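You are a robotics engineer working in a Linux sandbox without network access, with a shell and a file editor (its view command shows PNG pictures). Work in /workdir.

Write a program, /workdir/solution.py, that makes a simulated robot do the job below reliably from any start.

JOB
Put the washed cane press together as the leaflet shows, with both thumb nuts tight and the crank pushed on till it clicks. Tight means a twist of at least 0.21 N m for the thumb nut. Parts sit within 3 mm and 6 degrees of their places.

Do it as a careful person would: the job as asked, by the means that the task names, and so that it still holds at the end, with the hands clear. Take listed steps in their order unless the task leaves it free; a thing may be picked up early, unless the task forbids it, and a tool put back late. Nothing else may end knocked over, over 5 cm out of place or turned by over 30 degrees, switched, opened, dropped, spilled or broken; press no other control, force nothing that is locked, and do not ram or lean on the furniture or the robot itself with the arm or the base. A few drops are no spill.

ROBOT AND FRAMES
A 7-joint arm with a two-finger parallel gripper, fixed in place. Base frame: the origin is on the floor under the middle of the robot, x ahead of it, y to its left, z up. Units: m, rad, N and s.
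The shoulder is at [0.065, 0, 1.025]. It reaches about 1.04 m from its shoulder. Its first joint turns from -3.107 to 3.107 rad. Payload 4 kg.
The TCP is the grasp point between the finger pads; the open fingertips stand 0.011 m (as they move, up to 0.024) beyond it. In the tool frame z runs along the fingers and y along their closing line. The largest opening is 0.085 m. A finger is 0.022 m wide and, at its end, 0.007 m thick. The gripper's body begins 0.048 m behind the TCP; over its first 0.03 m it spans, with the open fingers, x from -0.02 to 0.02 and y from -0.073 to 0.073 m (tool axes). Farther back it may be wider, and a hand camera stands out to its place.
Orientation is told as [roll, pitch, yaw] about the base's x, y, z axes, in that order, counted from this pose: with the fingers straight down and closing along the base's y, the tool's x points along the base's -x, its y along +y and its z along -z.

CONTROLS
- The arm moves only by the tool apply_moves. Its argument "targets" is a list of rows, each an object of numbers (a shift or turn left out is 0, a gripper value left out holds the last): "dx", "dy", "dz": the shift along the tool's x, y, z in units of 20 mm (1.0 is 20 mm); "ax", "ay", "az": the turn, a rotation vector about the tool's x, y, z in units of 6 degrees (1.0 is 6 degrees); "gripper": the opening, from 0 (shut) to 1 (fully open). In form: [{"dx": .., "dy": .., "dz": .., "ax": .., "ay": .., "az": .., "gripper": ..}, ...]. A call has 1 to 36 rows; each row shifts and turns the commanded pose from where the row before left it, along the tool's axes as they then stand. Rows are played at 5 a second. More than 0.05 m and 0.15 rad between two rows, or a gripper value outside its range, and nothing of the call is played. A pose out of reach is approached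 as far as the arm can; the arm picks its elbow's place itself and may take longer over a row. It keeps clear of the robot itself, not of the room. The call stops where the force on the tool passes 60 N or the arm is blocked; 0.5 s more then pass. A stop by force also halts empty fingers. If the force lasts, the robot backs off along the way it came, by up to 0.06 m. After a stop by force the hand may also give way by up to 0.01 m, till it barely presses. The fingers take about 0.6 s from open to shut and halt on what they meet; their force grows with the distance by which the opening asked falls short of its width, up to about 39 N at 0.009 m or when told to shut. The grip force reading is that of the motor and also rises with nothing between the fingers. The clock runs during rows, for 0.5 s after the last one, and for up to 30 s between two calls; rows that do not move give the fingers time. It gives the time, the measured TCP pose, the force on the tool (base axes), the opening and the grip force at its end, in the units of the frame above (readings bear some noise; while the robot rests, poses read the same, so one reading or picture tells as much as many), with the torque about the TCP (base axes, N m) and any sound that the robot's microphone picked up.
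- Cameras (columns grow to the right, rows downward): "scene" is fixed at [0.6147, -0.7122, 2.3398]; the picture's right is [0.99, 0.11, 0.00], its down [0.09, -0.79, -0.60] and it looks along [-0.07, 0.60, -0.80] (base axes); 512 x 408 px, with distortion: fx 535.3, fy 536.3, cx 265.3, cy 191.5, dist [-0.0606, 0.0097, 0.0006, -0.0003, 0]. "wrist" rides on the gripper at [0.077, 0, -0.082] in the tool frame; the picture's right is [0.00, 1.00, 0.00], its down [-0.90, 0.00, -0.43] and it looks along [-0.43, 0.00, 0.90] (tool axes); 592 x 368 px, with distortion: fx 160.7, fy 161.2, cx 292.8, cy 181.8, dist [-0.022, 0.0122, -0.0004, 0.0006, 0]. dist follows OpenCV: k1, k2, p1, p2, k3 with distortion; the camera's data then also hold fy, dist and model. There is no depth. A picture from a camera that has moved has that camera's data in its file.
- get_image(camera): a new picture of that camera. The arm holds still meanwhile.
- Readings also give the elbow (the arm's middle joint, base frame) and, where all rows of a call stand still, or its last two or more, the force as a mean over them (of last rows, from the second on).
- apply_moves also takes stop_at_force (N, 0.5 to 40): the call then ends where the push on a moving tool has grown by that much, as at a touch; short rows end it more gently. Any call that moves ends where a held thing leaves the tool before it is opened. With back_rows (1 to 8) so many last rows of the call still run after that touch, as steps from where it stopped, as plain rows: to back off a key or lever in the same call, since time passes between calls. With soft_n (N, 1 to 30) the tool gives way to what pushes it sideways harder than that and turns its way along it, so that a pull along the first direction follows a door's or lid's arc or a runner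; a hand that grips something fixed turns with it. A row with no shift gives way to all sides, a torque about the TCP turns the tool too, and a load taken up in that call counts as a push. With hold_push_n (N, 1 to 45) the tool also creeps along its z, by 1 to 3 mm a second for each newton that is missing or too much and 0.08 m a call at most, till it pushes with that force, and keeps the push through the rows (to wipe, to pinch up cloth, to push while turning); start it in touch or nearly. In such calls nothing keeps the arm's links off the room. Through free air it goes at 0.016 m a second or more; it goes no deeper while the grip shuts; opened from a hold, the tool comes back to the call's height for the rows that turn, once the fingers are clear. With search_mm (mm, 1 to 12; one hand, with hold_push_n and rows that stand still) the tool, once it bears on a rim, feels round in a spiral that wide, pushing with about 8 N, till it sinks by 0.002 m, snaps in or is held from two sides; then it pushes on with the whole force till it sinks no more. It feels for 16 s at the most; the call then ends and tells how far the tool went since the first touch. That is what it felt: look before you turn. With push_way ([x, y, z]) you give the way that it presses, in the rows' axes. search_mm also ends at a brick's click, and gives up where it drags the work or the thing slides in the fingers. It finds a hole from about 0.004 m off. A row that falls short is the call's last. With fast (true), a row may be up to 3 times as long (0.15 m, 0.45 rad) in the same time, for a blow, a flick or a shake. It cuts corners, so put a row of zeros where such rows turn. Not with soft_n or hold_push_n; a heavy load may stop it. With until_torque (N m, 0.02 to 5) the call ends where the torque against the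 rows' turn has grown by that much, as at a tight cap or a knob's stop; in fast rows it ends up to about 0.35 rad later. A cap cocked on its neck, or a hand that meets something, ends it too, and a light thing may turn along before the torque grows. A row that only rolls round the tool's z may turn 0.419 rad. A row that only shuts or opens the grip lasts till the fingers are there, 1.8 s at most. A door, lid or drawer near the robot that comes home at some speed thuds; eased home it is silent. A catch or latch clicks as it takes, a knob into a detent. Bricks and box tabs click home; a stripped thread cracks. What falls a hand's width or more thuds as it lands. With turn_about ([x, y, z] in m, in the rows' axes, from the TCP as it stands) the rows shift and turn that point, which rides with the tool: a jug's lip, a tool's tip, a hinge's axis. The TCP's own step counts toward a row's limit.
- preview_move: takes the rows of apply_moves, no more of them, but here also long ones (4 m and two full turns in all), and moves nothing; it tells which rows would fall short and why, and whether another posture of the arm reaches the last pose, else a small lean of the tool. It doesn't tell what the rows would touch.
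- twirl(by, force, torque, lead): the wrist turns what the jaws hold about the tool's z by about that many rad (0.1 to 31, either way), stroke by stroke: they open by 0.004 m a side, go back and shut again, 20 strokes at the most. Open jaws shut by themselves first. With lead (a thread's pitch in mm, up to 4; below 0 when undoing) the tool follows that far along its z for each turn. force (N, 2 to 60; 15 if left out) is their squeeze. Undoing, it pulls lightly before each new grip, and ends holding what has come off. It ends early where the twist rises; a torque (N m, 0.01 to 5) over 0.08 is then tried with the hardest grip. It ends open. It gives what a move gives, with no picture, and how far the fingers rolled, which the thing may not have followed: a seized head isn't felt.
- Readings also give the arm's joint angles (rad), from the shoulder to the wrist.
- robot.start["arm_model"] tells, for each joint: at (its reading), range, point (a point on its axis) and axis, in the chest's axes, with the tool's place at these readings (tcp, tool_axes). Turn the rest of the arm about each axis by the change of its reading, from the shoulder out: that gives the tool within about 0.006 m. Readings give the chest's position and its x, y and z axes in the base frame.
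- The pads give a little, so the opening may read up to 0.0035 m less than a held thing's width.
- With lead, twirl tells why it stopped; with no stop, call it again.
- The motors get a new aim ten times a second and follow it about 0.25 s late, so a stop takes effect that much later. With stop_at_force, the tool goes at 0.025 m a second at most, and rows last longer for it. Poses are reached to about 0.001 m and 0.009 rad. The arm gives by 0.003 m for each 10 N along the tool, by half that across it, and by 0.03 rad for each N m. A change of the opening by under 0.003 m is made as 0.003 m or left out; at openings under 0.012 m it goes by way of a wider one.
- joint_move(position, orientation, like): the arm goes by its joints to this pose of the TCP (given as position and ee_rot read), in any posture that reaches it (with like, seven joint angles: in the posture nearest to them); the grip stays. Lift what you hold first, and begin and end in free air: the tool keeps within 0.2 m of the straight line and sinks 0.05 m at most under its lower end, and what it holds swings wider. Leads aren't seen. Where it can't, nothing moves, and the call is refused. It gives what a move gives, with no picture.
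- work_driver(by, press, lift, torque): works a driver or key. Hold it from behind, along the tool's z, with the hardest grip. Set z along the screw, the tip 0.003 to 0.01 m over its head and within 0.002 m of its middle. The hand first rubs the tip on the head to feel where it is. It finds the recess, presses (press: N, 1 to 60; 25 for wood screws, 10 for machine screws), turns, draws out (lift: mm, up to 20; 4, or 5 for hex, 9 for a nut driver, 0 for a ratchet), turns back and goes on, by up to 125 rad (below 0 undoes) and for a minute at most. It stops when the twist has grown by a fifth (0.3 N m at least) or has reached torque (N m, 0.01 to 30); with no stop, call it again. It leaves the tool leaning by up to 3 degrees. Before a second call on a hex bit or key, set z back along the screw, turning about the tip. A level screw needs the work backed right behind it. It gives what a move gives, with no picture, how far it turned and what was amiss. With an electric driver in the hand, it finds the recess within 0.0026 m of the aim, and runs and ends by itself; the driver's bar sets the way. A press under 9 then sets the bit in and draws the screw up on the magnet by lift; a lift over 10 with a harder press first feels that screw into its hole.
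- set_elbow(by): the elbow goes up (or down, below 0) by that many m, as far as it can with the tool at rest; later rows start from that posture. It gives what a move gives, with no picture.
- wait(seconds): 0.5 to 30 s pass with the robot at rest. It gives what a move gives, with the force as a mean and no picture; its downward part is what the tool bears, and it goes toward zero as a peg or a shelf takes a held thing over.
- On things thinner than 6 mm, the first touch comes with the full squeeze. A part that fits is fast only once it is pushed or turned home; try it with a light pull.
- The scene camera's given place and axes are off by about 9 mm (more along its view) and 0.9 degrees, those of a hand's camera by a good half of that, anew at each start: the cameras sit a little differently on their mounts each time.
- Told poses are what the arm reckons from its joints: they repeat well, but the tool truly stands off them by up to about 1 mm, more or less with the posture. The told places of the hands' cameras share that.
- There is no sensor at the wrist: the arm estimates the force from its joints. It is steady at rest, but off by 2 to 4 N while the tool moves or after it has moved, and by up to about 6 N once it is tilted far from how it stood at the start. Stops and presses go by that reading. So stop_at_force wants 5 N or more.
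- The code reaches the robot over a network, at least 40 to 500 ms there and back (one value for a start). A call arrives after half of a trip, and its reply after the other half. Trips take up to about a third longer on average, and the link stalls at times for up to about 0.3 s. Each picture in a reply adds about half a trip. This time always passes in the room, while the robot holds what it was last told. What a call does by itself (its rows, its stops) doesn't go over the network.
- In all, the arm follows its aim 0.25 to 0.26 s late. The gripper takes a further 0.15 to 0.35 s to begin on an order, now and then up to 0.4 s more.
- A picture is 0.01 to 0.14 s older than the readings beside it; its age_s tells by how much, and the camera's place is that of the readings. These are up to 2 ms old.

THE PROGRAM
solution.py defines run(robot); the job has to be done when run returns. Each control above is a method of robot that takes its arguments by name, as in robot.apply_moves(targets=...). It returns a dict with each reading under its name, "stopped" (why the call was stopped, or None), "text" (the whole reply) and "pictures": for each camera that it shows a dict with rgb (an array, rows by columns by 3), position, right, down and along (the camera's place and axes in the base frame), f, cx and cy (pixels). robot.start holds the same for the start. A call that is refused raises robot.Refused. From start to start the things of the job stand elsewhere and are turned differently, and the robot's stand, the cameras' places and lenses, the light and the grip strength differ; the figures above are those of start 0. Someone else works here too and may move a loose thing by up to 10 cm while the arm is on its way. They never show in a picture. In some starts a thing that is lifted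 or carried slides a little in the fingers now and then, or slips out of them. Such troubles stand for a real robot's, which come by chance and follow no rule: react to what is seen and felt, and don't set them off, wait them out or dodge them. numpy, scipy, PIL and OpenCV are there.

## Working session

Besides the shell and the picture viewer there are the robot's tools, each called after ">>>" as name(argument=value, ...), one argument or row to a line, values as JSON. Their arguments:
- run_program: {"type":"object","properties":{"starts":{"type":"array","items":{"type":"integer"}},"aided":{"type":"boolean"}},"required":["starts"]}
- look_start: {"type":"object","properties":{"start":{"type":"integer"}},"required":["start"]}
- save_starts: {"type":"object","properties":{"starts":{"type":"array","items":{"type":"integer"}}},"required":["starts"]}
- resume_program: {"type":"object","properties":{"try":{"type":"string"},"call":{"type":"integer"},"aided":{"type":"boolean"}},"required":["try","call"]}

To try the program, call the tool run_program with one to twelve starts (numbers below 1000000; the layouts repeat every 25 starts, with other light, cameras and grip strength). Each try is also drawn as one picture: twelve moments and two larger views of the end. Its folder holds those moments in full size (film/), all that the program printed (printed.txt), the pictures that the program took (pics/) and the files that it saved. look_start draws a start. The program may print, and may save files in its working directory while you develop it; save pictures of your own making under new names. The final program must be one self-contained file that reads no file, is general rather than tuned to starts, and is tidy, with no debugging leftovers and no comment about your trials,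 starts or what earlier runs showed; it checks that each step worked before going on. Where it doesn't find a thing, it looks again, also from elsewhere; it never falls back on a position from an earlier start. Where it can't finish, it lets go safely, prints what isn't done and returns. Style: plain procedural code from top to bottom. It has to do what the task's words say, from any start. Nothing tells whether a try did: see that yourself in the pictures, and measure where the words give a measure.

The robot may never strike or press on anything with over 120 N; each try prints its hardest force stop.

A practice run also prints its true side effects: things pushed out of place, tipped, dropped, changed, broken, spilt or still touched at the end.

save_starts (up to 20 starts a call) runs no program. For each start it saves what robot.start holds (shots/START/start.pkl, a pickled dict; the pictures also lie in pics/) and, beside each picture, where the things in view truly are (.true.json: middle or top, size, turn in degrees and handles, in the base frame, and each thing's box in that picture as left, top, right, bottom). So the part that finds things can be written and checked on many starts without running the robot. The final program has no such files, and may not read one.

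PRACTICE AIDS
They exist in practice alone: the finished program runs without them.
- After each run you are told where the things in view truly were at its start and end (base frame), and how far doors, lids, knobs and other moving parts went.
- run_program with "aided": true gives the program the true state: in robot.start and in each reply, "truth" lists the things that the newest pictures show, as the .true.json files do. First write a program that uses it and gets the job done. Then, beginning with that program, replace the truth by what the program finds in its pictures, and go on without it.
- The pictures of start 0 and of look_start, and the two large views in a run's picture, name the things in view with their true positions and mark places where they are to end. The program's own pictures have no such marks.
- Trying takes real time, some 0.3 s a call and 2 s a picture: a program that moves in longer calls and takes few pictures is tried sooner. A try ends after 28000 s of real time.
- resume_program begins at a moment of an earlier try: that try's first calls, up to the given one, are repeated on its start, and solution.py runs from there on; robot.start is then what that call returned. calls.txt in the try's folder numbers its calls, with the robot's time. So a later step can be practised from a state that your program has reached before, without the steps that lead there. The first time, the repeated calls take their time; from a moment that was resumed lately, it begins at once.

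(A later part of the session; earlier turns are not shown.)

```bash
cd /workdir && cat src/c_vision.py src/d_arm.py
```

```text
# ---------------------------------------------------------------- pictures

OPPONENT = np.array([[0.58, 0.58, 0.58], [1.4, -1.4, 0], [0.8, 0.8, -1.6]], np.float32)


def make_view(picture, tool=None, opening=None):
    """A picture with its camera's data; tool and opening are given for the hand camera."""
    axes = Rotation.from_matrix(np.column_stack([picture["right"], picture["down"], picture["along"]]))
    told = pose(picture["position"], axes.as_matrix())
    rgb = cv2.GaussianBlur(np.asarray(picture["rgb"], np.float32), (0, 0), 0.6)
    view = SimpleNamespace(rgb=rgb, camera=told, tool=tool, opening=opening, hand=[],
                           focal=np.array([picture["f"], picture.get("fy", picture["f"])]),
                           centre=np.array([picture["cx"], picture["cy"]]),
                           dist=np.array(picture.get("dist", np.zeros(5)), float))
    if tool is not None:
        view.camera = tool @ W.mount
        view.hand = [(hand_model(round(opening, 3), False), tool)]
    balance(view)
    return view


def balance(view):
    """Takes the camera's colour cast and brightness out of a picture, by the table's grey once that is known."""
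    grey = usual_grey(view.rgb)
    if view.tool is not None and W.grey is not None:
        grey = W.grey * min(grey.mean() / W.grey.mean(), 1.12)
    view.balanced = view.rgb / grey
    view.contrast = (view.balanced * 150) @ OPPONENT.T
    view.colours, view.field = {}, None


def usual_grey(rgb):
    """The middle of the picture's dull, fairly bright pixels."""
    spots = rgb[::3, ::3].reshape(-1, 3) + 1
    spots = spots[spots.min(1) > 0.8 * np.median(spots.min(1))]
    grey = np.median(spots, axis=0)
    for _ in range(3):
        tint = np.ptp(spots / grey, axis=1) / (spots / grey).mean(1)
        grey = np.median(spots[tint <= np.median(tint)], axis=0)
    return grey.astype(np.float32)


def ramp(value, low, high):
    return np.clip((value - low) / (high - low), 0, 1)


def colour_map(view, colour):
    """How well each pixel has this colour, from 0 to 1."""
    if colour not in view.colours:
        r, g, b = np.moveaxis(view.balanced, 2, 0) + 0.03
        top, low = np.maximum(np.maximum(r, g), b), np.minimum(np.minimum(r, g), b)
        strength = (top - low) / top
        hue = (g - b) / np.maximum(r - b, 0.02)
        warm = ramp(strength, 0.2, 0.35) * ramp(r / top, 0.9, 0.98)
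        glint = ramp(strength, 0.12, 0.24) * ramp(r / top, 0.9, 0.96) * ramp(hue, 0.66, 0.76) * ramp(top, 1.1, 1.3)
        view.colours[colour] = {
            "green": lambda: ramp(g / np.maximum(r, b), 1.08, 1.2),
            "red": lambda: warm * ramp(hue, 0.24, 0.14) * ramp(r / g, 1.4, 1.7),
            "brown": lambda: warm * ramp(hue, 0.08, 0.16) * ramp(hue, 0.5, 0.4),
            "wood": lambda: warm * ramp(hue, 0.33, 0.43) * ramp(hue, 0.72, 0.62),
            "brass": lambda: np.maximum(warm * ramp(hue, 0.5, 0.6) * ramp(strength, 0.42, 0.58), glint),
            "black": lambda: ramp(top, 0.68, 0.5) * ramp(strength, 0.35, 0.2),
            "steel": lambda: ramp(top, 0.3, 0.5) * ramp(strength, 0.3, 0.18),
        }[colour]().astype(np.float32)
    return view.colours[colour]


def pixels(view, points, camera=None):
    seen = carry(inv(view.camera if camera is None else camera), points)
    depth = np.maximum(seen[..., 2], 1e-3)
    x, y = seen[..., 0] / depth, seen[..., 1] / depth
    k1, k2, p1, p2, k3 = view.dist
    r = np.minimum(x * x + y * y, 6)
    gain = 1 + r * (k1 + r * (k2 + r * k3))
    return np.stack([x * gain + 2 * p1 * x * y + p2 * (r + 2 * x * x),
                     y * gain + p1 * (r + 2 * y * y) + 2 * p2 * x * y], -1) * view.focal + view.centre


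def sample(image, spots):
    spots = np.clip(spots, -1e4, 1e4).astype(np.float32)
    return cv2.remap(image, spots[..., 0], spots[..., 1], cv2.INTER_LINEAR, borderMode=cv2.BORDER_REPLICATE)


def in_sight(view, points, blockers):
    """Which points lie inside the picture with neither the hand nor a blocker in front of them."""
    spots = pixels(view, points)
    shown = ((spots > 3) & (spots < np.array(view.rgb.shape[1::-1]) - 4)).all(1)
    shown &= (points - view.camera[:3, 3]) @ view.camera[:3, 2] > 0.01
    for model, T in view.hand + list(blockers):
        if shown.any():
            back = inv(T)
            shown[shown] = ~is_hidden(model, carry(back, view.camera[:3, 3]), carry(back, points[shown]))
    return shown


def outline(view, model, T, blockers=()):
    """The edge points that show: in model axes, in the picture, their normals there, and their weights."""
    eye = carry(inv(T), view.camera[:3, 3])
    facing = (model.normals * (eye - model.points)[:, None]).sum(2) > 0
    shown = np.flatnonzero((facing[:, 0] != facing[:, 1]) | (facing[:, 0] & model.sharp))
    shown = shown[in_sight(view, carry(T, model.points[shown]), [(model, T), *blockers])]
    points = model.points[shown]
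    spots = pixels(view, carry(T, points))
    stretch = pixels(view, carry(T, points + model.along[shown] * model.length[shown, None])) - spots
    size = norm(stretch, axis=1) + 1e-9
    return points, spots, stretch[:, ::-1] * [1, -1] / size[:, None], np.minimum(size, 4)


def edges_near(view, spots, normals, reach):
    """For each spot the offset along its normal to the likeliest edge, and that edge's clearness."""
    steps = np.arange(-np.ceil(2 * reach) - 2, np.ceil(2 * reach) + 3) / 2
    across = spots[:, None] + steps[:, None] * normals[:, None]
    along = (normals[:, ::-1] * [1, -1])[:, None]
    profile = sum(sample(view.contrast, across + k * along) for k in (-1.2, 0, 1.2)) / 3
    slope = norm(profile[:, 2:] - profile[:, :-2], axis=2)
    left, mid, right = slope[:, :-2], slope[:, 1:-1], slope[:, 2:]
    peak = (mid >= left) & (mid > right)
    offset = np.where(peak, steps[2:-2] + 0.25 * (left - right) / np.minimum(left - 2 * mid + right, -1e-6), 0)
    clear = peak * mid ** 2 / (mid ** 2 + 80)
    best = (np.sqrt(mid) * clear * np.exp(-2 * (offset / reach) ** 2)).argmax(1)
    rows = np.arange(len(spots))
    return offset[rows, best], clear[rows, best]


def fit_edges(sights_at, slack, reaches):
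    """Least squares of model edges on picture edges.

    sights_at(x) lists (view, camera pose, model, model pose, blockers) for the unknowns x, which start at zero
    and are expected to stay within about slack. Returns x.
    """
    x = np.zeros(len(slack))
    free = np.flatnonzero(slack)
    stiffness = 1 / np.square(np.asarray(slack)[free])
    for reach in reaches:
        marks = []
        for view, camera, model, T, blockers in sights_at(x):
            view.camera = camera
            points, spots, normals, weights = outline(view, model, T, blockers)
            offsets, clear = edges_near(view, spots, normals, reach) if len(points) else (weights, weights)
            marks.append((points, spots + normals * offsets[:, None], normals, weights * clear))

        def misses(at):
            return np.concatenate([((pixels(view, carry(T, points), camera) - spots) * normals).sum(1)
                                   for (view, camera, _, T, _), (points, spots, normals, _) in zip(sights_at(at), marks)])

        miss = misses(x)
        slopes = np.column_stack([(misses(x + 1e-5 * np.eye(len(x))[k]) - miss) / 1e-5 for k in free])
        weights = np.concatenate([mark[3] for mark in marks]) / 4
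        step = np.zeros(len(free))
        for _ in range(5):
            trust = slopes.T * (weights / (1 + ((miss + slopes @ step) / (0.25 * reach)) ** 2))
            step = -np.linalg.solve(trust @ slopes + np.diag(stiffness), trust @ miss + stiffness * x[free])
        x[free] += step
    return x


def edge_support(views, model, T, blockers=()):
    """The share of the outline that lies on an edge in the pictures, and the outline's length in pixels."""
    found = total = 0
    for view in views:
        points, spots, normals, weights = outline(view, model, T, blockers)
        if len(points):
            offsets, clear = edges_near(view, spots, normals, 2.5)
            found += (weights * clear * np.exp(-offsets ** 2)).sum()
            total += weights.sum()
    return found / max(total, 20), total


def refine(views, model, T, slack, blockers=(), reaches=(3, 2, 1.5, 1.5), axes=np.eye(3), about=None):
    """The pose near T that fits best. slack: expected shifts and turns along and about the given axes."""
    about = carry(T, model.middle) if about is None else about

    def moved(x):
        return nudged(T, np.concatenate([axes @ x[:3], axes @ x[3:]]), about)

    def sights_at(x):
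        at = moved(x)
        return [(view, view.camera, model, at, blockers) for view in views]

    return moved(fit_edges(sights_at, slack, reaches))


def edge_field(contrast, blur):
    """Edge directions as doubled angles, so that both sides of a line count alike and clutter cancels."""
    smooth = cv2.GaussianBlur(contrast, (0, 0), blur)
    gx, gy = (cv2.Sobel(smooth, cv2.CV_32F, *order) * blur / 4 for order in ((1, 0), (0, 1)))
    xx, yy, xy = (gx * gx).sum(2), (gy * gy).sum(2), (gx * gy).sum(2)
    return np.dstack([xx - yy, 2 * xy]) / (xx + yy + 60)[..., None]


def slide(views, model, T, shifts, blockers=()):
    """How well the outline would lie on edges after each of these small shifts."""
    score, total = np.zeros(len(shifts)), 0
    for view in views:
        points, _, normals, weights = outline(view, model, T, blockers)
        if len(points):
            if view.field is None:
                view.field = edge_field(view.contrast, 0.7)
            some = slice(None, None, 1 + len(points) // 120)
            doubled = np.column_stack([normals[:, 0] ** 2 - normals[:, 1] ** 2, 2 * normals[:, 0] * normals[:, 1]])
            field = sample(view.field, pixels(view, carry(T, points[some]) + shifts[:, None]))
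            score += (field * doubled[some]).sum(2) @ weights[some] * weights.sum() / weights[some].sum()
            total += weights.sum()
    return score / max(total, 20)


def shift_grid(span, step, first=X, second=Y):
    steps = np.arange(-round(span / step), round(span / step) + 1) * step
    return np.array([a * first + b * second for a, b in product(steps, steps)])


def best_fit(views, model, starts, shifts, slack, blockers=(), keep=3, **how):
    """Slides the model from each start pose, refines the most promising and returns the best supported."""
    tried = []
    for T in starts:
        score = slide(views, model, T, shifts, blockers)
        tried.append((score.max(), pose(shifts[score.argmax()]) @ T))
    tried.sort(key=lambda pair: -pair[0])
    fits = [refine(views, model, T, slack, blockers, **how) for _, T in tried[:keep]]
    return max(fits, key=lambda T: edge_support(views, model, T, blockers)[0])


# ---------------------------------------------------------------- the arm

SHOULDER = np.array([0.06, 0, 1.025])
UPPER_ARM, FOREARM, WRIST, LONGEST = 0.4208, 0.3143, 0.3095, 0.728
DOWN = np.diag([-1.0, 1, -1])
FLIP = np.diag([-1.0, -1, 1])


class Setback(Exception):
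    """A move that did not work out, and may work when tried afresh."""


class NoWay(Setback):
    """A move that was not begun, since no free way was found for it."""


def bearing(point):
    return np.arctan2(point[1] - SHOULDER[1], point[0] - SHOULDER[0])


def heading(angle):
    return np.array([np.cos(angle), np.sin(angle), 0])


def upright(point, yaw):
    """The tool pointing down, with its camera on the side that yaw points to."""
    return pose(point, Rotation.from_rotvec((yaw + PI) * Z).as_matrix() @ DOWN)


def posture(T):
    """Joint angles that reach T with the elbow straight up, or None."""
    wrist = T[:3, 3] - WRIST * T[:3, 2] - SHOULDER
    out = np.hypot(wrist[0], wrist[1])
    span = np.hypot(out, wrist[2])
    if not 0.25 < span < LONGEST or out < 0.14:
        return None
    swing = np.arctan2(wrist[1], wrist[0])
    elbow = np.arccos((span ** 2 - UPPER_ARM ** 2 - FOREARM ** 2) / (2 * UPPER_ARM * FOREARM))
    lift = np.arctan2(out, wrist[2]) - np.arctan2(FOREARM * np.sin(elbow), UPPER_ARM + FOREARM * np.cos(elbow))
    ahead, cos, sin = heading(swing), np.cos(lift + elbow), np.sin(lift + elbow)
    rest = np.array([cos * ahead - sin * Z, [-ahead[1], ahead[0], 0], sin * ahead + cos * Z]) @ T[:3, :3] @ FLIP
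    side = 1 if rest[0, 2] > 0 else -1
    twist, roll = np.arctan2(side * rest[1, 2], side * rest[0, 2]), np.arctan2(side * rest[2, 1], -side * rest[2, 0])
    bend = side * np.arccos(np.clip(rest[2, 2], -1, 1))
    return np.array([swing, lift, 0, elbow, -twist, bend, -roll]) if abs(bend) < 1.99 and abs(roll) < 2.97 else None


def tool_at(joints):
    T = pose(SHOULDER, joints[0] * Z) @ spin(joints[1] * Y) @ pose(UPPER_ARM * Z, -joints[2] * Z)
    T = T @ spin(joints[3] * Y) @ pose(FOREARM * Z, -joints[4] * Z) @ spin(joints[5] * Y)
    return T @ pose(WRIST * Z, -joints[6] * Z) @ spin(FLIP)


def within_reach(T):
    """T, drawn toward the shoulder's axis as far as the arm's length and the wrist's bend ask."""
    inward = -heading(bearing(T[:3, 3] - WRIST * T[:3, 2]))
    drawn = T.copy()
    for _ in range(70):
        if posture(drawn) is not None:
            return drawn
        drawn[:3, 3] += 0.004 * inward
    return T


def note(reply):
    W.reply = reply
    W.tool = pose(reply["position"], Rotation.from_euler("xyz", reply["ee_rot"]).as_matrix() @ DOWN)
    W.opening = reply["opening"]
    W.knocks += "passed its limit" in str(reply["stopped"])
    W.clicked |= any(sound in str(reply.get("heard")) for sound in ("click", "snap"))
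    if W.held and (W.opening < 0.5 * W.grip.width or "left the tool" in str(reply["stopped"])):
        thing, W.held = W.held, None
        thing.pose, thing.lost_at = None, carry(W.tool @ W.in_hand, MODELS[thing.kind].middle)
        raise Setback(f"the {thing.kind} left the fingers")
    return reply


def between(A, B, share):
    return pose(A[:3, 3] + share * (B[:3, 3] - A[:3, 3]), A[:3, :3]) @ spin(share * turn_of(inv(A) @ B))


def line(A, B, step, turn=0.12):
    """Evenly spaced poses after A, up to B."""
    distance, angle = apart(A, B)
    count = int(np.ceil(max(distance / step, angle / turn, 1)))
    return [between(A, B, (k + 1) / count) for k in range(count)]


def play(poses, **options):
    """Moves the tool through the poses; tells whether it got to the end."""
    rows, poses = [], [step for A, B in zip([W.tool] + poses, poses) for step in line(A, B, 0.045, 0.14)]
    for A, B in zip([W.tool] + poses, poses):
        step = inv(A) @ B
        values = [*step[:3, 3] / 0.02, *turn_of(step) / np.radians(6)]
        rows.append(dict(zip(("dx", "dy", "dz", "ax", "ay", "az"), map(float, values))))
    for k in range(0, len(rows), 36):
        if note(W.robot.apply_moves(targets=rows[k:k + 36], **options))["stopped"]:
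            return False
    return True


def move(poses):
    """Moves through free air."""
    if not play(poses):
        raise Setback(W.reply["stopped"])


def go(goal, step=0.03):
    move(line(W.tool, goal, step))


def set_fingers(opening):
    rows = [{"gripper": float(np.clip(opening / FULL_OPEN, 0, 1))}] + [{"dz": 0.0}] * 3
    return note(W.robot.apply_moves(targets=rows))


def swing_to(T):
    """Goes to T by the joints; where the robot finds no way of its own, row by row along the same arc."""
    angles, joints = Rotation.from_matrix(T[:3, :3] @ DOWN).as_euler("xyz"), posture(T)
    try:
        reply = note(W.robot.joint_move(position=T[:3, 3].tolist(), orientation=angles.tolist(), like=joints.tolist()))
        if reply["stopped"]:
            raise Setback(reply["stopped"])
    except W.robot.Refused:
        way = [W.tool] + [tool_at(q) for q in np.linspace(W.reply["joint angles"], joints, 12)[1:-1]] + [T]
        move([step for A, B in zip(way, way[1:]) for step in line(A, B, 0.03)])
        go(T)


def settle(goal):
    """Goes to a nearby pose in free air and takes out what the arm falls short by."""
    for _ in range(3):
        go(goal, 0.01)
        distance, angle = apart(W.tool, goal)
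        if distance < 0.0006 and angle < 0.006:
            return


def press(way, force, rows=3, **options):
    """Pushes along a direction (base axes) with a steady force."""
    return note(W.robot.apply_moves(targets=[{"dz": 0.0}] * rows, hold_push_n=force,
                                    push_way=(way @ W.tool[:3, :3]).tolist(), **options))


def look():
    note(W.robot.wait(seconds=0.5))
    return make_view(W.robot.get_image(camera="wrist")["pictures"]["wrist"], W.tool, W.opening)
```

```bash
cd /workdir && cat src/e_find.py src/f_plan.py
```

```text
# ---------------------------------------------------------------- finding things on the table

CELL = 0.004
GRID = np.moveaxis(np.mgrid[-0.25:1.0:CELL, -0.9:1.0:CELL], 0, -1)
LEVEL = np.zeros(3)


def looks(colour, solids, falls=(), lies=(LEVEL,), lift=0.0):
    """How a thing shows: its colour and the solids that have it, the turns in which it may lie after a fall,
    those in which it is laid out, and how high its usual support is."""
    return SimpleNamespace(colour=colour, solids=solids, lies=lies, rests=(*lies, *falls), lift=lift)


LOOKS = {
    "yoke": looks("green", [0], (PI * X, (PI - 0.615) * X), (LEVEL, 0.565 * X, -0.565 * X)),
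    "strainer": looks("red", [0, 1, 2, 3, 4], (PI / 2 * X, PI / 2 * Y)),
    "crank": looks("brown", [2], (PI * X,)),
    "pan": looks("steel", [0]),
    "pressure roller": looks("black", [0], lift=0.009),
    "drive roller": looks("steel", [0], lift=0.009),
    "block": looks("brass", [0, 1, 2], (PI / 2 * X, PI / 2 * Y)),
    "nut": looks("black", [0], (PI * X, PI / 2 * X)),
    "cradle": looks("wood", [0]),
    "yoke rest": looks("wood", [0]),
    "frame": looks("green", [0]),
    "leaflet": looks("steel", [0]),
}


def yawed(model, T, angle):
    return nudged(T, np.r_[0, 0, 0, 0, 0, angle], carry(T, model.middle))


def period_of(model, T):
    """The yaw after which a thing that lies so looks the same again; zero if it is round."""
    for angle, period in ((0.5, 0), (PI, PI)):
        if depths(model, carry(inv(T) @ yawed(model, T, angle), model.points[::3])).min(1).max() < 0.003:
            return period
    return 2 * PI


def lying(kind, turn, spot=(0, 0), yaw=0.0):
    """The pose of a thing that lies on the table, turned so, with its middle over the spot."""
    model, T = MODELS[kind], spin(yaw * Z) @ spin(turn)
    foot = carry(T, model.corners)[:, 2].min()
    return pose([*(spot - carry(T, model.middle)[:2]), W.table - foot]) @ T


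def top_view(views, height, blockers):
    """The pictures laid out on a level plane, averaged over those that show each spot."""
    points = np.dstack([GRID, np.full(GRID.shape[:2], height)])
    coarse = cv2.resize(points, None, fx=1 / 3, fy=1 / 3)
    total, weights = 1e-3, 1e-3
    for view in views:
        shown = in_sight(view, coarse.reshape(-1, 3), blockers).reshape(coarse.shape[:2]).astype(np.float32)
        shown = cv2.resize(cv2.erode(shown, np.ones((3, 3))), points.shape[1::-1])
        weight = (shown / np.square(points - view.camera[:3, 3]).sum(2) ** 2)[..., None]
        total, weights = total + weight * sample(view.balanced, pixels(view, points)), weights + weight
    balanced = (total / weights).astype(np.float32)
    return SimpleNamespace(balanced=balanced, colours={}, field=edge_field(150 * balanced @ OPPONENT.T, 0.8))


def footprint(solids, T, origin, shape):
    """The cells that the solids cover, seen from above; origin is the place of the first cell."""
    mask = np.zeros(shape, np.uint8)
    for corners in solids:
        spots = (carry(T, corners)[:, :2] - origin)[:, ::-1] / CELL * 16
        cv2.fillConvexPoly(mask, cv2.convexHull(spots.round().astype(np.int32)), 255, cv2.LINE_AA, 4)
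    return mask.astype(np.float32) / 255


def likely_spots(top, kind, turn, allowed, count):
    """The poses at which the thing's colour and outline match the top view best."""
    model, shows = MODELS[kind], LOOKS[kind]
    half = int(model.radius / CELL) + 4
    yaws = np.arange(0, max(period_of(model, spin(turn)) - 0.01, 0.01), min(0.008 / model.radius, 0.3))
    scores = []
    for yaw in yaws:
        patch = (lying(kind, turn, yaw=yaw), -half * CELL, (2 * half + 1,) * 2)
        whole, tinted = footprint(model.solids, *patch), footprint([model.solids[k] for k in shows.solids], *patch)
        edges = edge_field(np.dstack([whole * 200] * 3), 0.8)
        colours = tinted / tinted.sum()
        if shows.colour != "steel":
            ring = cv2.dilate(whole, np.ones((7, 7))) - cv2.dilate(whole, np.ones((3, 3)))
            colours -= 0.7 * ring / ring.sum()
        scores.append(cv2.filter2D(colour_map(top, shows.colour), -1, colours) + 1.5 * sum(
            cv2.filter2D(top.field[..., k], -1, edges[..., k]) for k in (0, 1)) / norm(edges, axis=2).sum())
    best, which, found = np.max(scores, 0) * allowed, np.argmax(scores, 0), []
    for _ in range(count):
        cell = np.unravel_index(best.argmax(), best.shape)
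        found.append(lying(kind, turn, GRID[cell], yaws[which[cell]]))
        best[norm(GRID - GRID[cell], axis=2) < max(0.02, 0.4 * model.radius)] = 0
    return found


@lru_cache
def other_solids(kind):
    """Models of those solids of a thing that need not have its colour."""
    return [make_model([corners / MM], 50) for k, corners in enumerate(MODELS[kind].solids) if k not in LOOKS[kind].solids]


def colour_fill(views, kind, T, blockers):
    """How well the thing's inside has its colour in the pictures."""
    shows, blockers = LOOKS[kind], [*blockers, *((model, T) for model in other_solids(kind))]
    mixer, inside = np.random.default_rng(0), []
    for corners in (MODELS[kind].solids[k] for k in shows.solids):
        inside.append(0.2 * corners.mean(0) + 0.8 * mixer.dirichlet([1.5 / len(corners)] * len(corners), 60) @ corners)
    points = carry(T, np.vstack(inside))
    values = [sample(colour_map(view, shows.colour), pixels(view, points)[None])[0][in_sight(view, points, blockers)]
              for view in views]
    return np.concatenate(values + [[0]]).mean()


def likeness(views, kind, T, blockers=()):
    return edge_support(views, MODELS[kind], T, blockers)[0] * (0.3 + 0.7 * colour_fill(views, kind, T, blockers))


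def is_shown(view, kind, T, blockers):
    """Whether a picture has the thing at this pose; glare may take its colour, but not its outline."""
    return edge_support([view], MODELS[kind], T, blockers)[0] > 0.45 or likeness([view], kind, T, blockers) > 0.28


def best_views(views, kind, T, blockers, count):
    points = carry(T, MODELS[kind].points[::5])
    return sorted(views, key=lambda view: -in_sight(view, points, blockers).mean() ** 2
                  / norm(points.mean(0) - view.camera[:3, 3]))[:count]


def fit_near(views, kind, T, blockers, askew, span=0.01, twist=0.12):
    """The best pose of a lying thing near T; also tried end for end, where only details tell its ends apart.
    One that is askew may lie on something else, at any height and tilt."""
    model = MODELS[kind]
    period = period_of(model, T)
    squarish = kind == "block"
    twists = np.arange(-7, 9) * PI / 16 if squarish else np.unique(np.arange(-2, 3) * twist)
    starts = [yawed(model, T, a + b) for a in twists for b in np.arange(0, period - 0.1, PI)] or [T]
    rise = 0.005 if askew else 0.003 if kind == "yoke" or LOOKS[kind].lift else 0.0007
    tilt = 0.1 if askew else 0.05 if kind == "yoke" else 0
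    slack = [0.005, 0.005, rise, tilt, tilt, 0.15 * (period > 0)]
    return best_fit(views, model, starts, shift_grid(span, 0.0015), slack, blockers, 6 if squarish else 3)


def all_of(kind):
    return [thing for thing in W.things if thing.kind == kind]


def solid_things(*but):
    """Model and pose of all that stands on the table or in the press."""
    return [(MODELS[thing.kind], thing.pose) for thing in W.things
            if thing.pose is not None and thing is not W.held and all(thing is not other for other in but)]


def middle_of(thing):
    return carry(thing.pose, MODELS[thing.kind].middle)


def is_its_twin(kind, T):
    """Whether what shows at this pose is the other thing of the kind, which has been found already."""
    middle = carry(T, MODELS[kind].middle)
    return any(norm(middle_of(other) - middle) < 0.018 for other in all_of(kind) if other.pose is not None)


def search(views, things, strayed, near=None):
    """Looks for these things in the pictures, anywhere in reach or only round a place, and sets their poses.
    Things that have strayed may have tipped over or landed on something."""
    tops = {}
    region = (norm(GRID - SHOULDER[:2], axis=2) > 0.18) & (norm(GRID - SHOULDER[:2], axis=2) < 0.95)
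    region &= norm(GRID - W.frame[:2, 3], axis=2) < 0.75 if near is None else norm(GRID - near[:2], axis=2) < 0.18
    for thing in things:
        thing.pose = None
    for thing in things:
        kind, shows, blockers = thing.kind, LOOKS[thing.kind], solid_things()
        height = 0.03 if MODELS[kind].half[2] > 0.0135 else 0.012
        if height not in tops:
            tops[height] = top_view(views, W.table + height, blockers)
        free = region.astype(np.float32)
        for other in W.things:
            colours = (shows.colour, LOOKS[other.kind].colour)
            rules_out = colours[0] == colours[1] if strayed else "wood" not in colours
            if rules_out and other.pose is not None and other is not W.held:
                free *= 1 - footprint(MODELS[other.kind].solids, other.pose, GRID[0, 0], free.shape)
        count = 10 if shows.colour == "steel" else 4      # steel is as grey as much else
        spots = [likely_spots(tops[height], kind, turn, free, count) for turn in (shows.rests if strayed else shows.lies)]
        supports = {(shows.lift, False), (0, False), (0.01, True)} if strayed else {(shows.lift, False)}
        bulk = solid_things(*(other for other in W.things if LOOKS[other.kind].colour == "wood"))
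        best, found = 0.3, None
        for rank in zip(*spots):
            for T, (lift, askew) in product(rank, supports):
                clearest = best_views(views, kind, T, blockers, 4)
                T = fit_near(clearest, kind, pose(lift * Z) @ T, blockers, askew)
                score = likeness(clearest, kind, T, blockers) - 0.05 * askew
                if score > best and not is_its_twin(kind, T):
                    if not strayed or clearance(MODELS[kind], [T], bulk) > -0.005:
                        best, found, thing.askew = score, T, askew
            if best > 0.45:
                break
        thing.pose = found


# ---------------------------------------------------------------- grips and ways

def pinch(point, closing, width, bite, room=16, cost=0.0, way=-Z):
    """A place to hold a part (mm): the point between the pads, their closing line, the part's width there,
    how far beyond the point the fingers may reach along their way, and how much wider they open."""
    return SimpleNamespace(point=np.array(point) * MM, closing=closing, width=width * MM, bite=bite * MM,
                           opening=min((width + room) * MM, FULL_OPEN), cost=cost, way=way)


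def altered(record, **changes):
    return SimpleNamespace(**{**vars(record), **changes})


def roller_pinches():
    return [pinch((0, 0, 0), np.cos(a) * Y + np.sin(a) * Z, 48, 12 - 14 * abs(a), 14, abs(a),
                  np.sin(a) * Y - np.cos(a) * Z) for a in (0, 0.2, -0.2, 0.35, -0.35)]


def from_both_ends(pinches, middle):
    """The pinches, and the same from the other side of the level plane at this height (mm)."""
    return pinches + [altered(spot, point=spot.point + 2 * (middle * MM - spot.point[2]) * Z, way=Z) for spot in pinches]


def from_the_side(point, closing, width, bite):
    """Pinches for a part that has tipped over."""
    return [pinch(point, closing, width, bite, 14, 0.5, side * np.cross(closing, Z)) for side in (1, -1)]


PINCHES = {
    "pan": [pinch((0, -83.7, 22), Y, 2.7, 14, 22), pinch((0, -83.7, 22), Y, 2.7, 8, 16, 0.4),
            pinch((0, -28.8, 14), Y, 2.5, 8, 22, 1),
            pinch((45, 0, 22), X, 2.7, 14, 22, 1), pinch((-45, 0, 22), X, 2.7, 14, 22, 1)],
    "strainer": [pinch((0, 0, 44), Y, 6, 12), pinch((0, 0, 44), X, 22, 12, cost=0.1)]
    + from_the_side((0, 0, 40), X, 22, 10) + from_the_side((0, 0, 40), Y, 6, 10),
    "drive roller": roller_pinches(),
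    "block": from_both_ends([pinch((0, 0, 27), X, 23, 7.5, 14), pinch((0, 0, 24), Y, 28, 8, 14, 1)], 18.5)
    + from_the_side((0, 0, 18.5), X, 23, 8) + from_the_side((0, 0, 18.5), Y, 28, 8),
    "pressure roller": roller_pinches(),
    "yoke": [pinch((0, 0, 22), Y, 14, 11), pinch((0, 0, 22), X, 43, 11, cost=0.1)]
    + [pinch((0, 32 * side, 3.75), Z, 7.5, 12, 14, 1, -side * Y) for side in (1, -1)]
    + [pinch((55 * side, 0, -13), X, 10, 10, 14, 1, Z) for side in (1, -1)],
    "nut": from_both_ends([pinch((0, 0, 11), heading(k * PI / 6), 31.5, 7, 14) for k in range(6)], 9.5)
    + from_the_side((0, 0, 11), X, 31.5, 9),
    "crank": from_both_ends([pinch((x, 0, 0), Y, 26, 10.5, 14, 0.04 * (7 - x)) for x in (7, 5, 3, 1)]
                            + [pinch((50, 82, 0), Y, 25, 10, 14, 0.3)], 0),
}


@lru_cache
def grips_of(kind):
    """Each pinch with the camera on either side and with leans about the closing line; poses in the part's axes."""
    grips = []
    for spot, side, lean in product(PINCHES[kind], (1, -1), np.radians(np.arange(-48, 49, 6))):
        along = Rotation.from_rotvec(lean * spot.closing).apply(spot.way)
        axes = np.column_stack([np.cross(side * spot.closing, along), side * spot.closing, along])
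        depth = max((spot.bite - PAD_HALF * abs(np.sin(lean))) / np.cos(lean), 0.005)
        excess = depth * np.cos(lean) + PAD_HALF * abs(np.sin(lean)) - spot.bite
        aside = -excess / (axes[:, 0] @ spot.way) if lean else 0     # a leaning pad holds nearer to its lower corner
        tcp = spot.point + along * (depth - tip_of(spot.width)) + aside * axes[:, 0]
        grips.append(altered(spot, pose=pose(tcp, axes)))
    return grips


def lean_of(T):
    return np.arccos(np.clip(-T[2, 2], -1, 1))


def way_up(T, height):
    """Poses from T straight up to the height, drawn in where the arm's length asks."""
    rise = max(height - T[2, 3], 0)
    way = [within_reach(pose(h * Z) @ T) for h in np.linspace(0, rise, 2 + int(rise / 0.03))]
    crowding = 0.36 - norm(way[-1][:2, 3] - SHOULDER[:2])
    if crowding > 0:
        way += line(way[-1], pose(crowding * heading(bearing(way[-1][:3, 3]))) @ way[-1], 0.03)
    return way


def backed_off(T, distance, out=Z):
    """T moved in the plane of the pads, as nearly along the way out as that allows."""
    way = out - out @ T[:3, 1] * T[:3, 1]
    return within_reach(pose(distance * way / norm(way)) @ T)


def clearance(model, poses, obstacles):
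    """The least gap between a model at these poses and the obstacles or the table."""
    least = 0.03
    for T in poses:
        corners = carry(T, model.corners)
        least = min(least, corners[:, 2].min() - W.table + 0.002)
        for other, P in obstacles:
            others = carry(P, other.corners)
            if (corners.min(0) < others.max(0) + least).all() and (others.min(0) < corners.max(0) + least).all():
                least = min(least, gap(model, T, other, P))
        if least < 0:
            break
    return least


def strain(T):
    """How awkward a tool pose is for the arm; infinite where the arm can't work."""
    joints = posture(T) if lean_of(T) < 1.05 and abs(T[2, 1]) < 0.87 else None
    if joints is None or (T[:3, 3] - WRIST * T[:3, 2])[2] < W.table + 0.2:
        return np.inf
    outward = -T[:3, 2] @ heading(bearing(T[:3, 3]))
    return (lean_of(T) ** 2 + 2 * max(abs(joints[6]) - 2.4, 0) ** 2 + 2 * max(0.35 - abs(joints[5]), 0)
            + 2 * max(0.4 - joints[3], 0) + 0.02 * abs(joints[6]) + 2 * max(outward - 0.3, 0))


def place(T, entry=0.02, out=Z, seat=False):
    """Where a part lies or is to go, and how far and which way it moves straight to come free from there."""
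    return SimpleNamespace(pose=T, entry=entry, out=out, seat=seat)


def way_gap(spot, grip, kind, obstacles):
    """The least gap on the way between a place and carrying height, with the open hand or with the part in it."""
    T, model, hand = spot.pose @ grip.pose, MODELS[kind], hand_model(grip.opening)
    free = pose((spot.entry + 0.005) * spot.out) @ T
    way = [T, backed_off(T, 0.015, spot.out)] + way_up(backed_off(T, 0.03, spot.out), W.table + 0.31)
    if any(posture(step) is None for step in way + [free]):
        return -1
    least = 0.03
    for solid, poses, against, allowance in (
            (hand, [T, backed_off(T, 0.015), backed_off(T, 0.03)], [(model, spot.pose)], 0.003),
            (hand_model(grip.width), [T], obstacles, 0), (hand, way, obstacles, 0),
            (model, [step @ inv(grip.pose) for step in way_up(pose(0.01 * Z) @ free, W.table + 0.31)], obstacles, 0.003)):
        if least > 0:
            least = min(least, clearance(solid, poses, against) + allowance)
    return least


def cheapest_route(costs, seats):
    """The (place, grip) pairs that lead from place 0 to a seat in at most three moves; costs[place, grip]."""
    to_go, moves = np.where(seats, 0, np.inf), {}
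    for _ in range(3):
        arrivals = costs + to_go[:, None]
        totals = costs + arrivals.min(0) + 2
        for k in np.flatnonzero(totals.min(1) < to_go):
            grip = totals[k].argmin()
            to_go[k], moves[k] = totals[k, grip], (grip, arrivals[:, grip].argmin())
    route, k = [], 0
    while k in moves:
        grip, after = moves[k]
        route += [(k, grip), (after, grip)]
        k = after
    return route


def plan_move(thing, goals):
    """The easiest grip and the place to go next, on a route that ends at one of the goals that are seats."""
    obstacles, grips, places = solid_things(thing), grips_of(thing.kind), [place(thing.pose)] + goals
    costs = np.array([[grip.cost / 2 + strain(spot.pose @ grip.pose) for grip in grips] for spot in places])
    seats, checked = np.array([spot.seat for spot in places]), set()
    if thing.kind == "crank":       # it can only be pushed on straight when held by the hub
        costs[np.ix_(seats, [grip.point[1] > 0 for grip in grips])] = np.inf
    while route := cheapest_route(costs, seats):
        fresh = [pair for pair in route if pair not in checked]
        if not fresh:
            return grips[route[0][1]], places[route[1][0]]
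        k, g = fresh[0]
        least = way_gap(places[k], grips[g], thing.kind, obstacles)
        costs[k, g] += 150 * max(0.006 - least, 0) if least > 0.001 else np.inf
        checked.add((k, g))


def parking_places(thing, turns=None):
    """Poses on free stretches of the table where a part can be put down: turned so, or else as it can rest."""
    hull = ConvexHull(W.known_table).equations
    spots = GRID[::5, ::5].reshape(-1, 2)
    spots = spots[(spots @ hull[:, :2].T + hull[:, 2]).max(1) < -0.04]
    taken = np.vstack([carry(T, model.points[::4])[:, :2] for model, T in solid_things(thing)])
    room = np.array([norm(taken - spot, axis=1).min() for spot in spots]) - MODELS[thing.kind].radius
    merit = np.minimum(room, 0.06) - 0.25 * np.abs(norm(spots - SHOULDER[:2], axis=1) - 0.5)
    places = []
    for _ in range(2):
        best = merit.argmax()
        if room[best] > 0.005:
            places += [place(lying(thing.kind, turn, spots[best], yaw))
                       for turn in turns or LOOKS[thing.kind].rests for yaw in np.arange(12) * PI / 6]
        merit[norm(spots - spots[best], axis=1) < 0.12] = -1
    return places


def load():
    """Model and pose, in the tool's axes, of the hand and of what it holds."""
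    return [(hand_model(round(W.opening, 3)), np.eye(4))] + ([(MODELS[W.held.kind], W.in_hand)] if W.held else [])


def free_way_up(T, height):
    """The way straight up from T; where that would brush something, one that steps aside first."""
    def room(way):
        return min(clearance(model, [step @ P for step in way[1:]], solid_things()) for model, P in load())

    straight = way_up(T, height)
    if room(straight) > 0:
        return straight
    asides = [within_reach(pose(0.05 * heading(k * PI / 4)) @ T) for k in range(8)]
    best = max(([T] + line(T, aside, 0.005) + way_up(aside, height)[1:] for aside in asides), key=room)
    return best if room(best) > 0.002 else straight


def travel(goal):
    """Up, across by the joints at a height that clears the press and the leaflet, and down to the goal."""
    corners = np.vstack([carry(T, model.corners) for model, T in load()])
    tall = [(MODELS[thing.kind], thing.pose) for thing in all_of("leaflet") if thing.pose is not None]
    for height in W.table + np.arange(0.27, 0.5, 0.015):
        up, down = free_way_up(W.tool, height), free_way_up(goal, height)
        start, end = posture(up[-1]), posture(down[-1])
        if end is None:
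            continue
        start = np.array(W.reply["joint angles"]) if start is None else start
        across = [tool_at(q) for q in np.linspace(start, end, 15)]
        if (min(carry(T, corners)[:, 2].min() for T in across) > W.table + 0.25
                and min(clearance(model, [T @ P for T in across], tall) for model, P in load()) > 0.025):
            break
    else:
        raise NoWay("there is no free way across")
    if len(up) > 2 or W.tool[2, 3] < height - 0.002:
        move(up[1:])
    swing_to(down[-1])
    if apart(down[-1], goal)[0] > 0.002:
        move(down[-2::-1])
```

```bash
cd /workdir && cat src/g_work.py
```

```text
# ---------------------------------------------------------------- getting to know the table

USUAL_TABLE = 0.74
LEFTMOST = 1.55     # the farthest that the arm swings left to look round; beyond is the robot's mast
CAMERA_MOUNT = pose([0.0769, 0, -0.0815], [-0.3488, -0.349, 1.5428])
LOOSE_KINDS = ("yoke", "strainer", "crank", "pan", "pressure roller", "drive roller", "block", "block", "nut", "nut",
               "cradle", "yoke rest")


def loose_things():
    return [thing for thing in W.things if not thing.fixed and thing is not W.held]


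def lookout(angle, reach=0.6, height=0.3):
    return within_reach(upright([*(SHOULDER + reach * heading(angle))[:2], W.table + height], angle))


def frame_in(view):
    """The frame's pose from one picture, and how well its outline is supported there."""
    green = sum(cv2.blur(sample(colour_map(view, "green"), pixels(view, np.dstack(
        [GRID, np.full(GRID.shape[:2], W.table + h)]))), (31, 31)) for h in (0.01, 0.06, 0.11, 0.16))
    green *= (norm(GRID - SHOULDER[:2], axis=2) < 0.8) & (GRID[..., 0] > 0.1)
    spot = GRID[np.unravel_index(green.argmax(), green.shape)]
    starts = [pose([*spot, W.table], a * Z) for a in np.radians(np.arange(0, 360, 8))]
    T = best_fit([view], MODELS["frame"], starts, shift_grid(0.1, 0.004), [0.01, 0.01, 0.01, 0, 0, 0.05])
    return T, edge_support([view], MODELS["frame"], T)[0]


def calibrate(views):
    """Finds how the hand camera sits on its mount, and the frame's pose, from pictures that differ by a roll."""
    pads, frame = pad_model(), MODELS["frame"]
    brightest = np.max([view.balanced for view in views], 0)
    hand = altered(views[0], contrast=brightest * 150 @ OPPONENT.T, camera=W.mount, hand=[], field=None)
    starts = [pose(z * Z) for z in np.arange(-0.011, 0.012, 0.002)]
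    mount = inv(best_fit([hand], pads, starts, shift_grid(0.011, 0.001), [0.003] * 3 + [0] * 3)) @ W.mount
    for view in views:
        view.camera = view.tool @ mount
    starts = [nudged(W.frame, [0, 0, z, 0, 0, a], W.frame[:3, 3]) for z in (-0.01, 0, 0.01) for a in (-0.04, 0, 0.04)]
    first = best_fit(views, frame, starts, shift_grid(0.02, 0.002), [0.01] * 3 + [0, 0, 0.05])

    def sights_at(x):
        camera, T = mount @ pose(x[:3], x[3:6]), nudged(first, x[6:], first[:3, 3])
        return [(view, view.tool @ camera, frame, T, ()) for view in views] + [(hand, camera, pads, np.eye(4), ())]

    x = fit_edges(sights_at, [0.004] * 3 + [0.015] * 3 + [0.01] * 3 + [0.001, 0.001, 0.03], (4, 3, 3, 2, 2, 1.5, 1.5, 1.5))
    W.mount, W.frame = mount @ pose(x[:3], x[3:6]), nudged(first, x[6:], first[:3, 3])
    W.table, W.things[0].pose = W.frame[2, 3], W.frame
    for view in views:
        view.camera = view.tool @ W.mount
    return min(edge_support(views, frame, W.frame)[0], edge_support([hand], pads, np.eye(4))[0])


def learn_grey(views):
    """Takes the table's colour from a ring round the frame."""
    square = shift_grid(0.18, 0.01)
    ring = carry(W.frame, square[norm(square, axis=1) > 0.16])
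    W.grey = np.median(np.vstack([sample(view.rgb, pixels(view, ring)[None])[0][in_sight(view, ring, solid_things())]
                                  for view in views]), 0)
    for view in views:
        balance(view)


def find_frame(hint):
    """Finds the frame with the hand camera, trying the hinted direction first; returns the pictures taken over it."""
    for angle in (bearing(hint[:3, 3]), 0.5, -0.2, 1.1, -0.8):
        travel(lookout(angle, 0.5, 0.33))
        W.frame, support = frame_in(look())
        if support < 0.25:
            continue
        above = within_reach(upright(carry(W.frame, [0, -0.02, 0.3]), bearing(W.frame[:3, 3])))
        views = []
        for roll in (-1.35, -2.7, 0, 1.35, 2.7):
            swing_to(above @ spin(roll * Z))
            views.append(look())
        if calibrate(views) > 0.45:
            learn_grey(views)
            return views
        W.mount, W.table, W.things[0].pose = CAMERA_MOUNT, USUAL_TABLE, None
    raise Setback("the press frame isn't to be seen")


def find_leaflet(scene, hint, views):
    """The leaflet's stand, which the hand has to keep clear of; hint is the frame as the scene picture has it."""
    model = MODELS["leaflet"]
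    starts = [hint @ pose(0.3 * Y, a * Z) for a in np.radians(np.arange(-36, 37, 3))]
    T = best_fit([scene], model, starts, shift_grid(0.48, 0.008), [0.01, 0.01, 0.002, 0, 0, 0.05], keep=4)
    T = W.frame @ inv(hint) @ T
    views = best_views(views, "leaflet", T, [], 4)
    starts = [T @ spin(a * Z) for a in (-0.04, -0.02, 0, 0.02, 0.04)]
    T = best_fit(views, model, starts, shift_grid(0.04, 0.003), [0.01, 0.01, 0, 0, 0, 0.05])
    return T if edge_support(views, model, T)[0] > 0.35 else None


def sweep(offsets, reach=0.6):
    views = []
    for angle in np.unique(np.minimum(bearing(W.frame[:3, 3]) + np.array(offsets), LEFTMOST)):
        try:
            travel(lookout(angle, reach))
        except NoWay:
            continue
        views.append(look())
    return views


def survey():
    scene = make_view(W.robot.start["pictures"]["scene"])
    hint, _ = frame_in(scene)
    views = find_frame(hint)
    all_of("leaflet")[0].pose = find_leaflet(scene, hint, views)
    views += sweep((-0.7, -0.35, 0.3, 0.6, 0.95))
    search(views, loose_things(), False)
    look_for([thing for thing in loose_things() if thing.kind in PINCHES])
    cradle, rollers = all_of("cradle")[0], all_of("drive roller") + all_of("pressure roller")
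    if cradle.pose is None and all(roller.pose is not None for roller in rollers):      # it lies hidden under them
        cradle.pose = pose([*(rollers[0].pose + rollers[1].pose)[:2, 3] / 2, W.table], rollers[0].pose[:3, :3])
    W.known_table = np.vstack([carry(T, model.corners)[:, :2] for model, T in solid_things(*all_of("leaflet"))])


def look_for(things, near=None):
    """Looks for things that aren't where they were: first round the place where they were, then all over."""
    if near is not None:
        views = []
        for side in (-1.2, 1.2):
            travel(lookout(min(bearing(near), LEFTMOST), max(norm(near[:2] - SHOULDER[:2]), 0.36), 0.27) @ spin(side * Z))
            views.append(look())
        search(views, things, True, near)
    for reach in (0.6, 0.42):
        missing = [thing for thing in things if thing.pose is None]
        if missing:
            search(sweep((-1.1, -0.7, -0.35, 0, 0.35, 0.7, 1.1), reach), missing, True)


def has_moved(view, thing):
    """Whether a picture that shows the thing's place plainly has no such thing there."""
    blockers = solid_things(thing)
    if in_sight(view, carry(thing.pose, MODELS[thing.kind].points[::5]), blockers).mean() < 0.6:
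        return False
    T = fit_near([view], thing.kind, thing.pose, blockers, thing.askew, 0.004, 0)
    return not is_shown(view, thing.kind, T, blockers)


def look_again(things):
    """Looks for these things afresh, from elsewhere, and marks those that are where they were thought to be."""
    for thing in things:
        thing.lost_at = middle_of(thing)
    look_for(things, np.mean([thing.lost_at for thing in things], 0))
    for thing in things:
        thing.confirmed = thing.pose is not None and norm(middle_of(thing) - thing.lost_at) < 0.004


def neighbours(thing, distance):
    """The other loose things that reach to within this distance of a thing's middle."""
    return [other for other in loose_things() if other is not thing and other.pose is not None
            and norm((middle_of(other) - middle_of(thing))[:2]) < distance + MODELS[other.kind].radius]


# ---------------------------------------------------------------- handling

def see_held(view, in_the_open=True):
    """Measures how the held part sits between the pads, where it may have slid or swung; tells how clearly it shows."""
    kind, blockers = W.held.kind, solid_things()
    model, gripped, closing = MODELS[kind], view.tool @ W.gripped, view.tool[:3, 1]
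    across = np.cross(closing, -Z) / norm(np.cross(closing, -Z))
    axes = np.column_stack([across, closing, np.cross(across, closing)])
    pads = carry(view.tool, (tip_of(W.opening) - 0.01) * Z)
    start, sinks = (gripped, np.arange(0, 0.009, 0.0005)) if in_the_open else (view.tool @ W.in_hand, [0])
    T = best_fit([view], model, [start], np.outer(sinks, axes[:, 2]), [0.0003, 0.0005, 0.001, 0.005, 0.02, 0.01],
                 blockers, axes=axes, about=pads)
    support, length = edge_support([view], model, T, blockers)
    if support < 0.52 and in_the_open:
        rolls = np.arange(-12, 13) * 0.07 if kind == "crank" else [0]
        starts = [nudged(gripped @ spin(roll * X), np.r_[0, 0, 0, swing * closing], pads)
                  for swing in np.arange(-12, 13) * 0.06 for roll in rolls]
        shifts = shift_grid(0.009, 0.0015, across, axes[:, 2]) + 0.004 * axes[:, 2]
        slid = best_fit([view], model, starts, shifts, [0.002, 0.0005, 0.002, 0.05 if kind == "crank" else 0.01, 0.05, 0.02],
                        blockers, keep=5, axes=axes, about=pads)
        share, extent = edge_support([view], model, slid, blockers)
        if share > max(support + 0.1, 0.42) and share * extent > 1.15 * support * length:
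            T, support, length, W.gripped = slid, share, extent, inv(view.tool) @ slid
    if support > 0.3 and length > 50:
        W.in_hand = inv(view.tool) @ T
    return support


def present_grip():
    return altered(W.grip, pose=inv(W.in_hand))


def see_frame(view):
    """The frame's pose as this picture has it, which cancels the arm's small errors at this posture."""
    blockers = solid_things(W.things[0]) + ([(MODELS[W.held.kind], view.tool @ W.in_hand)] if W.held else [])
    return refine([view], MODELS["frame"], W.frame, [0.001, 0.001, 0.0005, 0, 0, 0.002], blockers, (2, 1.5, 1.5))


def close_in(thing, grip):
    """Brings the open hand just over the thing and measures it; tells whether all round it is as planned."""
    planned, views = thing.pose, []
    travel(backed_off(thing.pose @ grip.pose, 0.1))
    set_fingers(grip.opening)
    for distance in (0.04, 0.035):
        views.append(look())
        blockers, gone = solid_things(thing), []
        T = fit_near(views, thing.kind, thing.pose, blockers, thing.askew, 0.008, 0.05)
        if is_shown(views[-1], thing.kind, T, blockers):
            thing.pose = T
        elif not thing.confirmed:
            gone.append(thing)
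        if len(views) == 1:
            gone += [other for other in neighbours(thing, 0.16) if not other.confirmed and has_moved(views[0], other)]
        if gone:
            look_again(gone)
            return False
        distance_off, angle_off = apart(planned, thing.pose)
        if distance_off > 0.006 or angle_off > 0.15:
            return False
        settle(backed_off(thing.pose @ grip.pose, distance))
    return True


def take(thing, seats):
    """Picks the thing up; returns the place that this grip can bring it to."""
    for other in W.things:
        other.confirmed = False
    for _ in range(5):
        if thing.pose is None:
            look_for([thing], thing.lost_at)
        if thing.pose is None:
            raise Setback(f"the {thing.kind} isn't to be seen")
        plan = plan_move(thing, seats) or plan_move(thing, seats + parking_places(thing))
        if plan is None:
            raise NoWay(f"there is no grip on the {thing.kind} as it lies")
        grip, goal = plan
        if close_in(thing, grip):
            break
    else:
        raise Setback(f"the {thing.kind} isn't seen clearly")
    if not play(line(W.tool, thing.pose @ grip.pose, 0.005), stop_at_force=10):
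        raise Setback(f"the fingers met something over the {thing.kind}")
    set_fingers(0)
    if abs(W.opening - grip.width) > min(0.003, 0.5 * grip.width):
        raise Setback(f"the fingers did not close on the {thing.kind} as meant")
    W.held, W.grip, W.in_hand = thing, grip, inv(W.tool) @ thing.pose
    W.in_hand[1, 3] -= carry(W.in_hand, grip.point)[1]
    W.gripped = W.in_hand
    go(within_reach(pose(0.04 * Z) @ W.tool), 0.01)
    see_held(look())
    return goal


def aim(goal, distance):
    """Holds the part this far short of its place, by fresh pictures; returns the place as these have it."""
    for _ in range(2):
        view = look()
        if see_held(view) < 0.2 and goal.seat:
            raise Setback(f"the {W.held.kind} has turned in the fingers")
        if goal.seat and way_gap(goal, present_grip(), W.held.kind, solid_things()) < -0.002:
            raise Setback(f"the {W.held.kind} has slid too far in the fingers")
        target = see_frame(view) @ inv(W.frame) @ goal.pose if goal.seat else goal.pose
        settle(pose(distance * goal.out) @ target @ inv(W.in_hand))
    return target


def short_of(target, out):
    """How far the held part still is from the target, along the way out."""
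    middle = MODELS[W.held.kind].middle
    return (carry(W.tool @ W.in_hand, middle) - carry(target, middle)) @ out


def advance(target, out):
    """Moves the held part straight in till it touches something."""
    left = short_of(target, out)
    home = pose(-left * out) @ W.tool
    legs = line(W.tool, pose(0.005 * out) @ home, 0.04) if left > 0.006 else []
    if all(play(line(W.tool, leg, 0.004), stop_at_force=9) for leg in legs):
        play(line(W.tool, pose(-0.008 * out) @ home, 0.001), stop_at_force=6)


def misfit(kind, T, target):
    """How far the part's middle is from its place, and by what angle it is turned from it."""
    middle = MODELS[kind].middle
    return norm(carry(T, middle) - carry(target, middle)), apart(T, target)[1]


def put(goal):
    """Sets the held part into its place, feeling for the way in where it catches; returns the place as seen."""
    travel(within_reach(pose((goal.entry + 0.015) * goal.out) @ goal.pose @ inv(W.in_hand)))
    height = goal.entry + 0.005
    leeway = 0.002 if W.held.kind == "pan" else 0.005      # the ribs that the pan may land on are low
    for _ in range(4):
        target = aim(goal, height)
        advance(target, goal.out)
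        if goal.seat and short_of(target, goal.out) > leeway:
            press(-goal.out, 8, search_mm=4)
            advance(target, goal.out)
        see_held(look(), False)
        distance, angle = misfit(W.held.kind, W.tool @ W.in_hand, target)
        if short_of(target, goal.out) < leeway and distance < 0.007 and angle < 0.12 or not goal.seat:
            return target
        go(pose((height - short_of(target, goal.out)) * goal.out) @ W.tool, 0.005)
    raise Setback(f"the {W.held.kind} doesn't go into its place")


def let_go():
    W.held.pose, W.held = W.tool @ W.in_hand, None
    set_fingers(W.grip.opening)


def park(goal):
    """Lays the held part on the table and backs off."""
    thing = W.held
    put(goal)
    let_go()
    thing.pose, thing.askew = goal.pose, False
    go(backed_off(W.tool, 0.035), 0.01)


def shows_seated(views, thing, target):
    """Whether the pictures show the part in its place rather than somewhere near it; also notes where it is."""
    model, blockers = MODELS[thing.kind], solid_things(thing)
    home = refine(views, model, target, [0.0008] * 3 + [0.012] * 3, blockers)
    shifts = np.vstack([shift_grid(0.008, 0.002) + h * Z for h in np.arange(0, 0.013, 0.002)])
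    starts = [target] if thing.pose is None else [target, thing.pose]
    near = best_fit(views, model, starts, shifts, [0.003] * 3 + [0.05] * 3, blockers)
    at_home, nearby = (edge_support(views, model, T, blockers)[0] for T in (home, near))
    thing.pose = None if max(at_home, nearby) < 0.33 else near if nearby > at_home + 0.12 else home
    thing.lost_at, thing.askew = carry(target, model.middle), True
    return thing.pose is not None and all(np.less(misfit(thing.kind, thing.pose, target), (0.0028, 0.09)))


def views_round(point):
    """Pictures of a place in the press from above, with the camera on three sides."""
    views = []
    for side in (-1.6, 0, 1.6):
        travel(within_reach(upright([*point[:2], W.table + 0.27], bearing(point) + side)))
        views.append(look())
    return views


def is_seated(thing, target):
    """Checks from just above that the part is in its place, and in doubt from other sides too."""
    views = [look()]
    return shows_seated(views, thing, target) or shows_seated(views + views_round(target[:3, 3]), thing, target)
```

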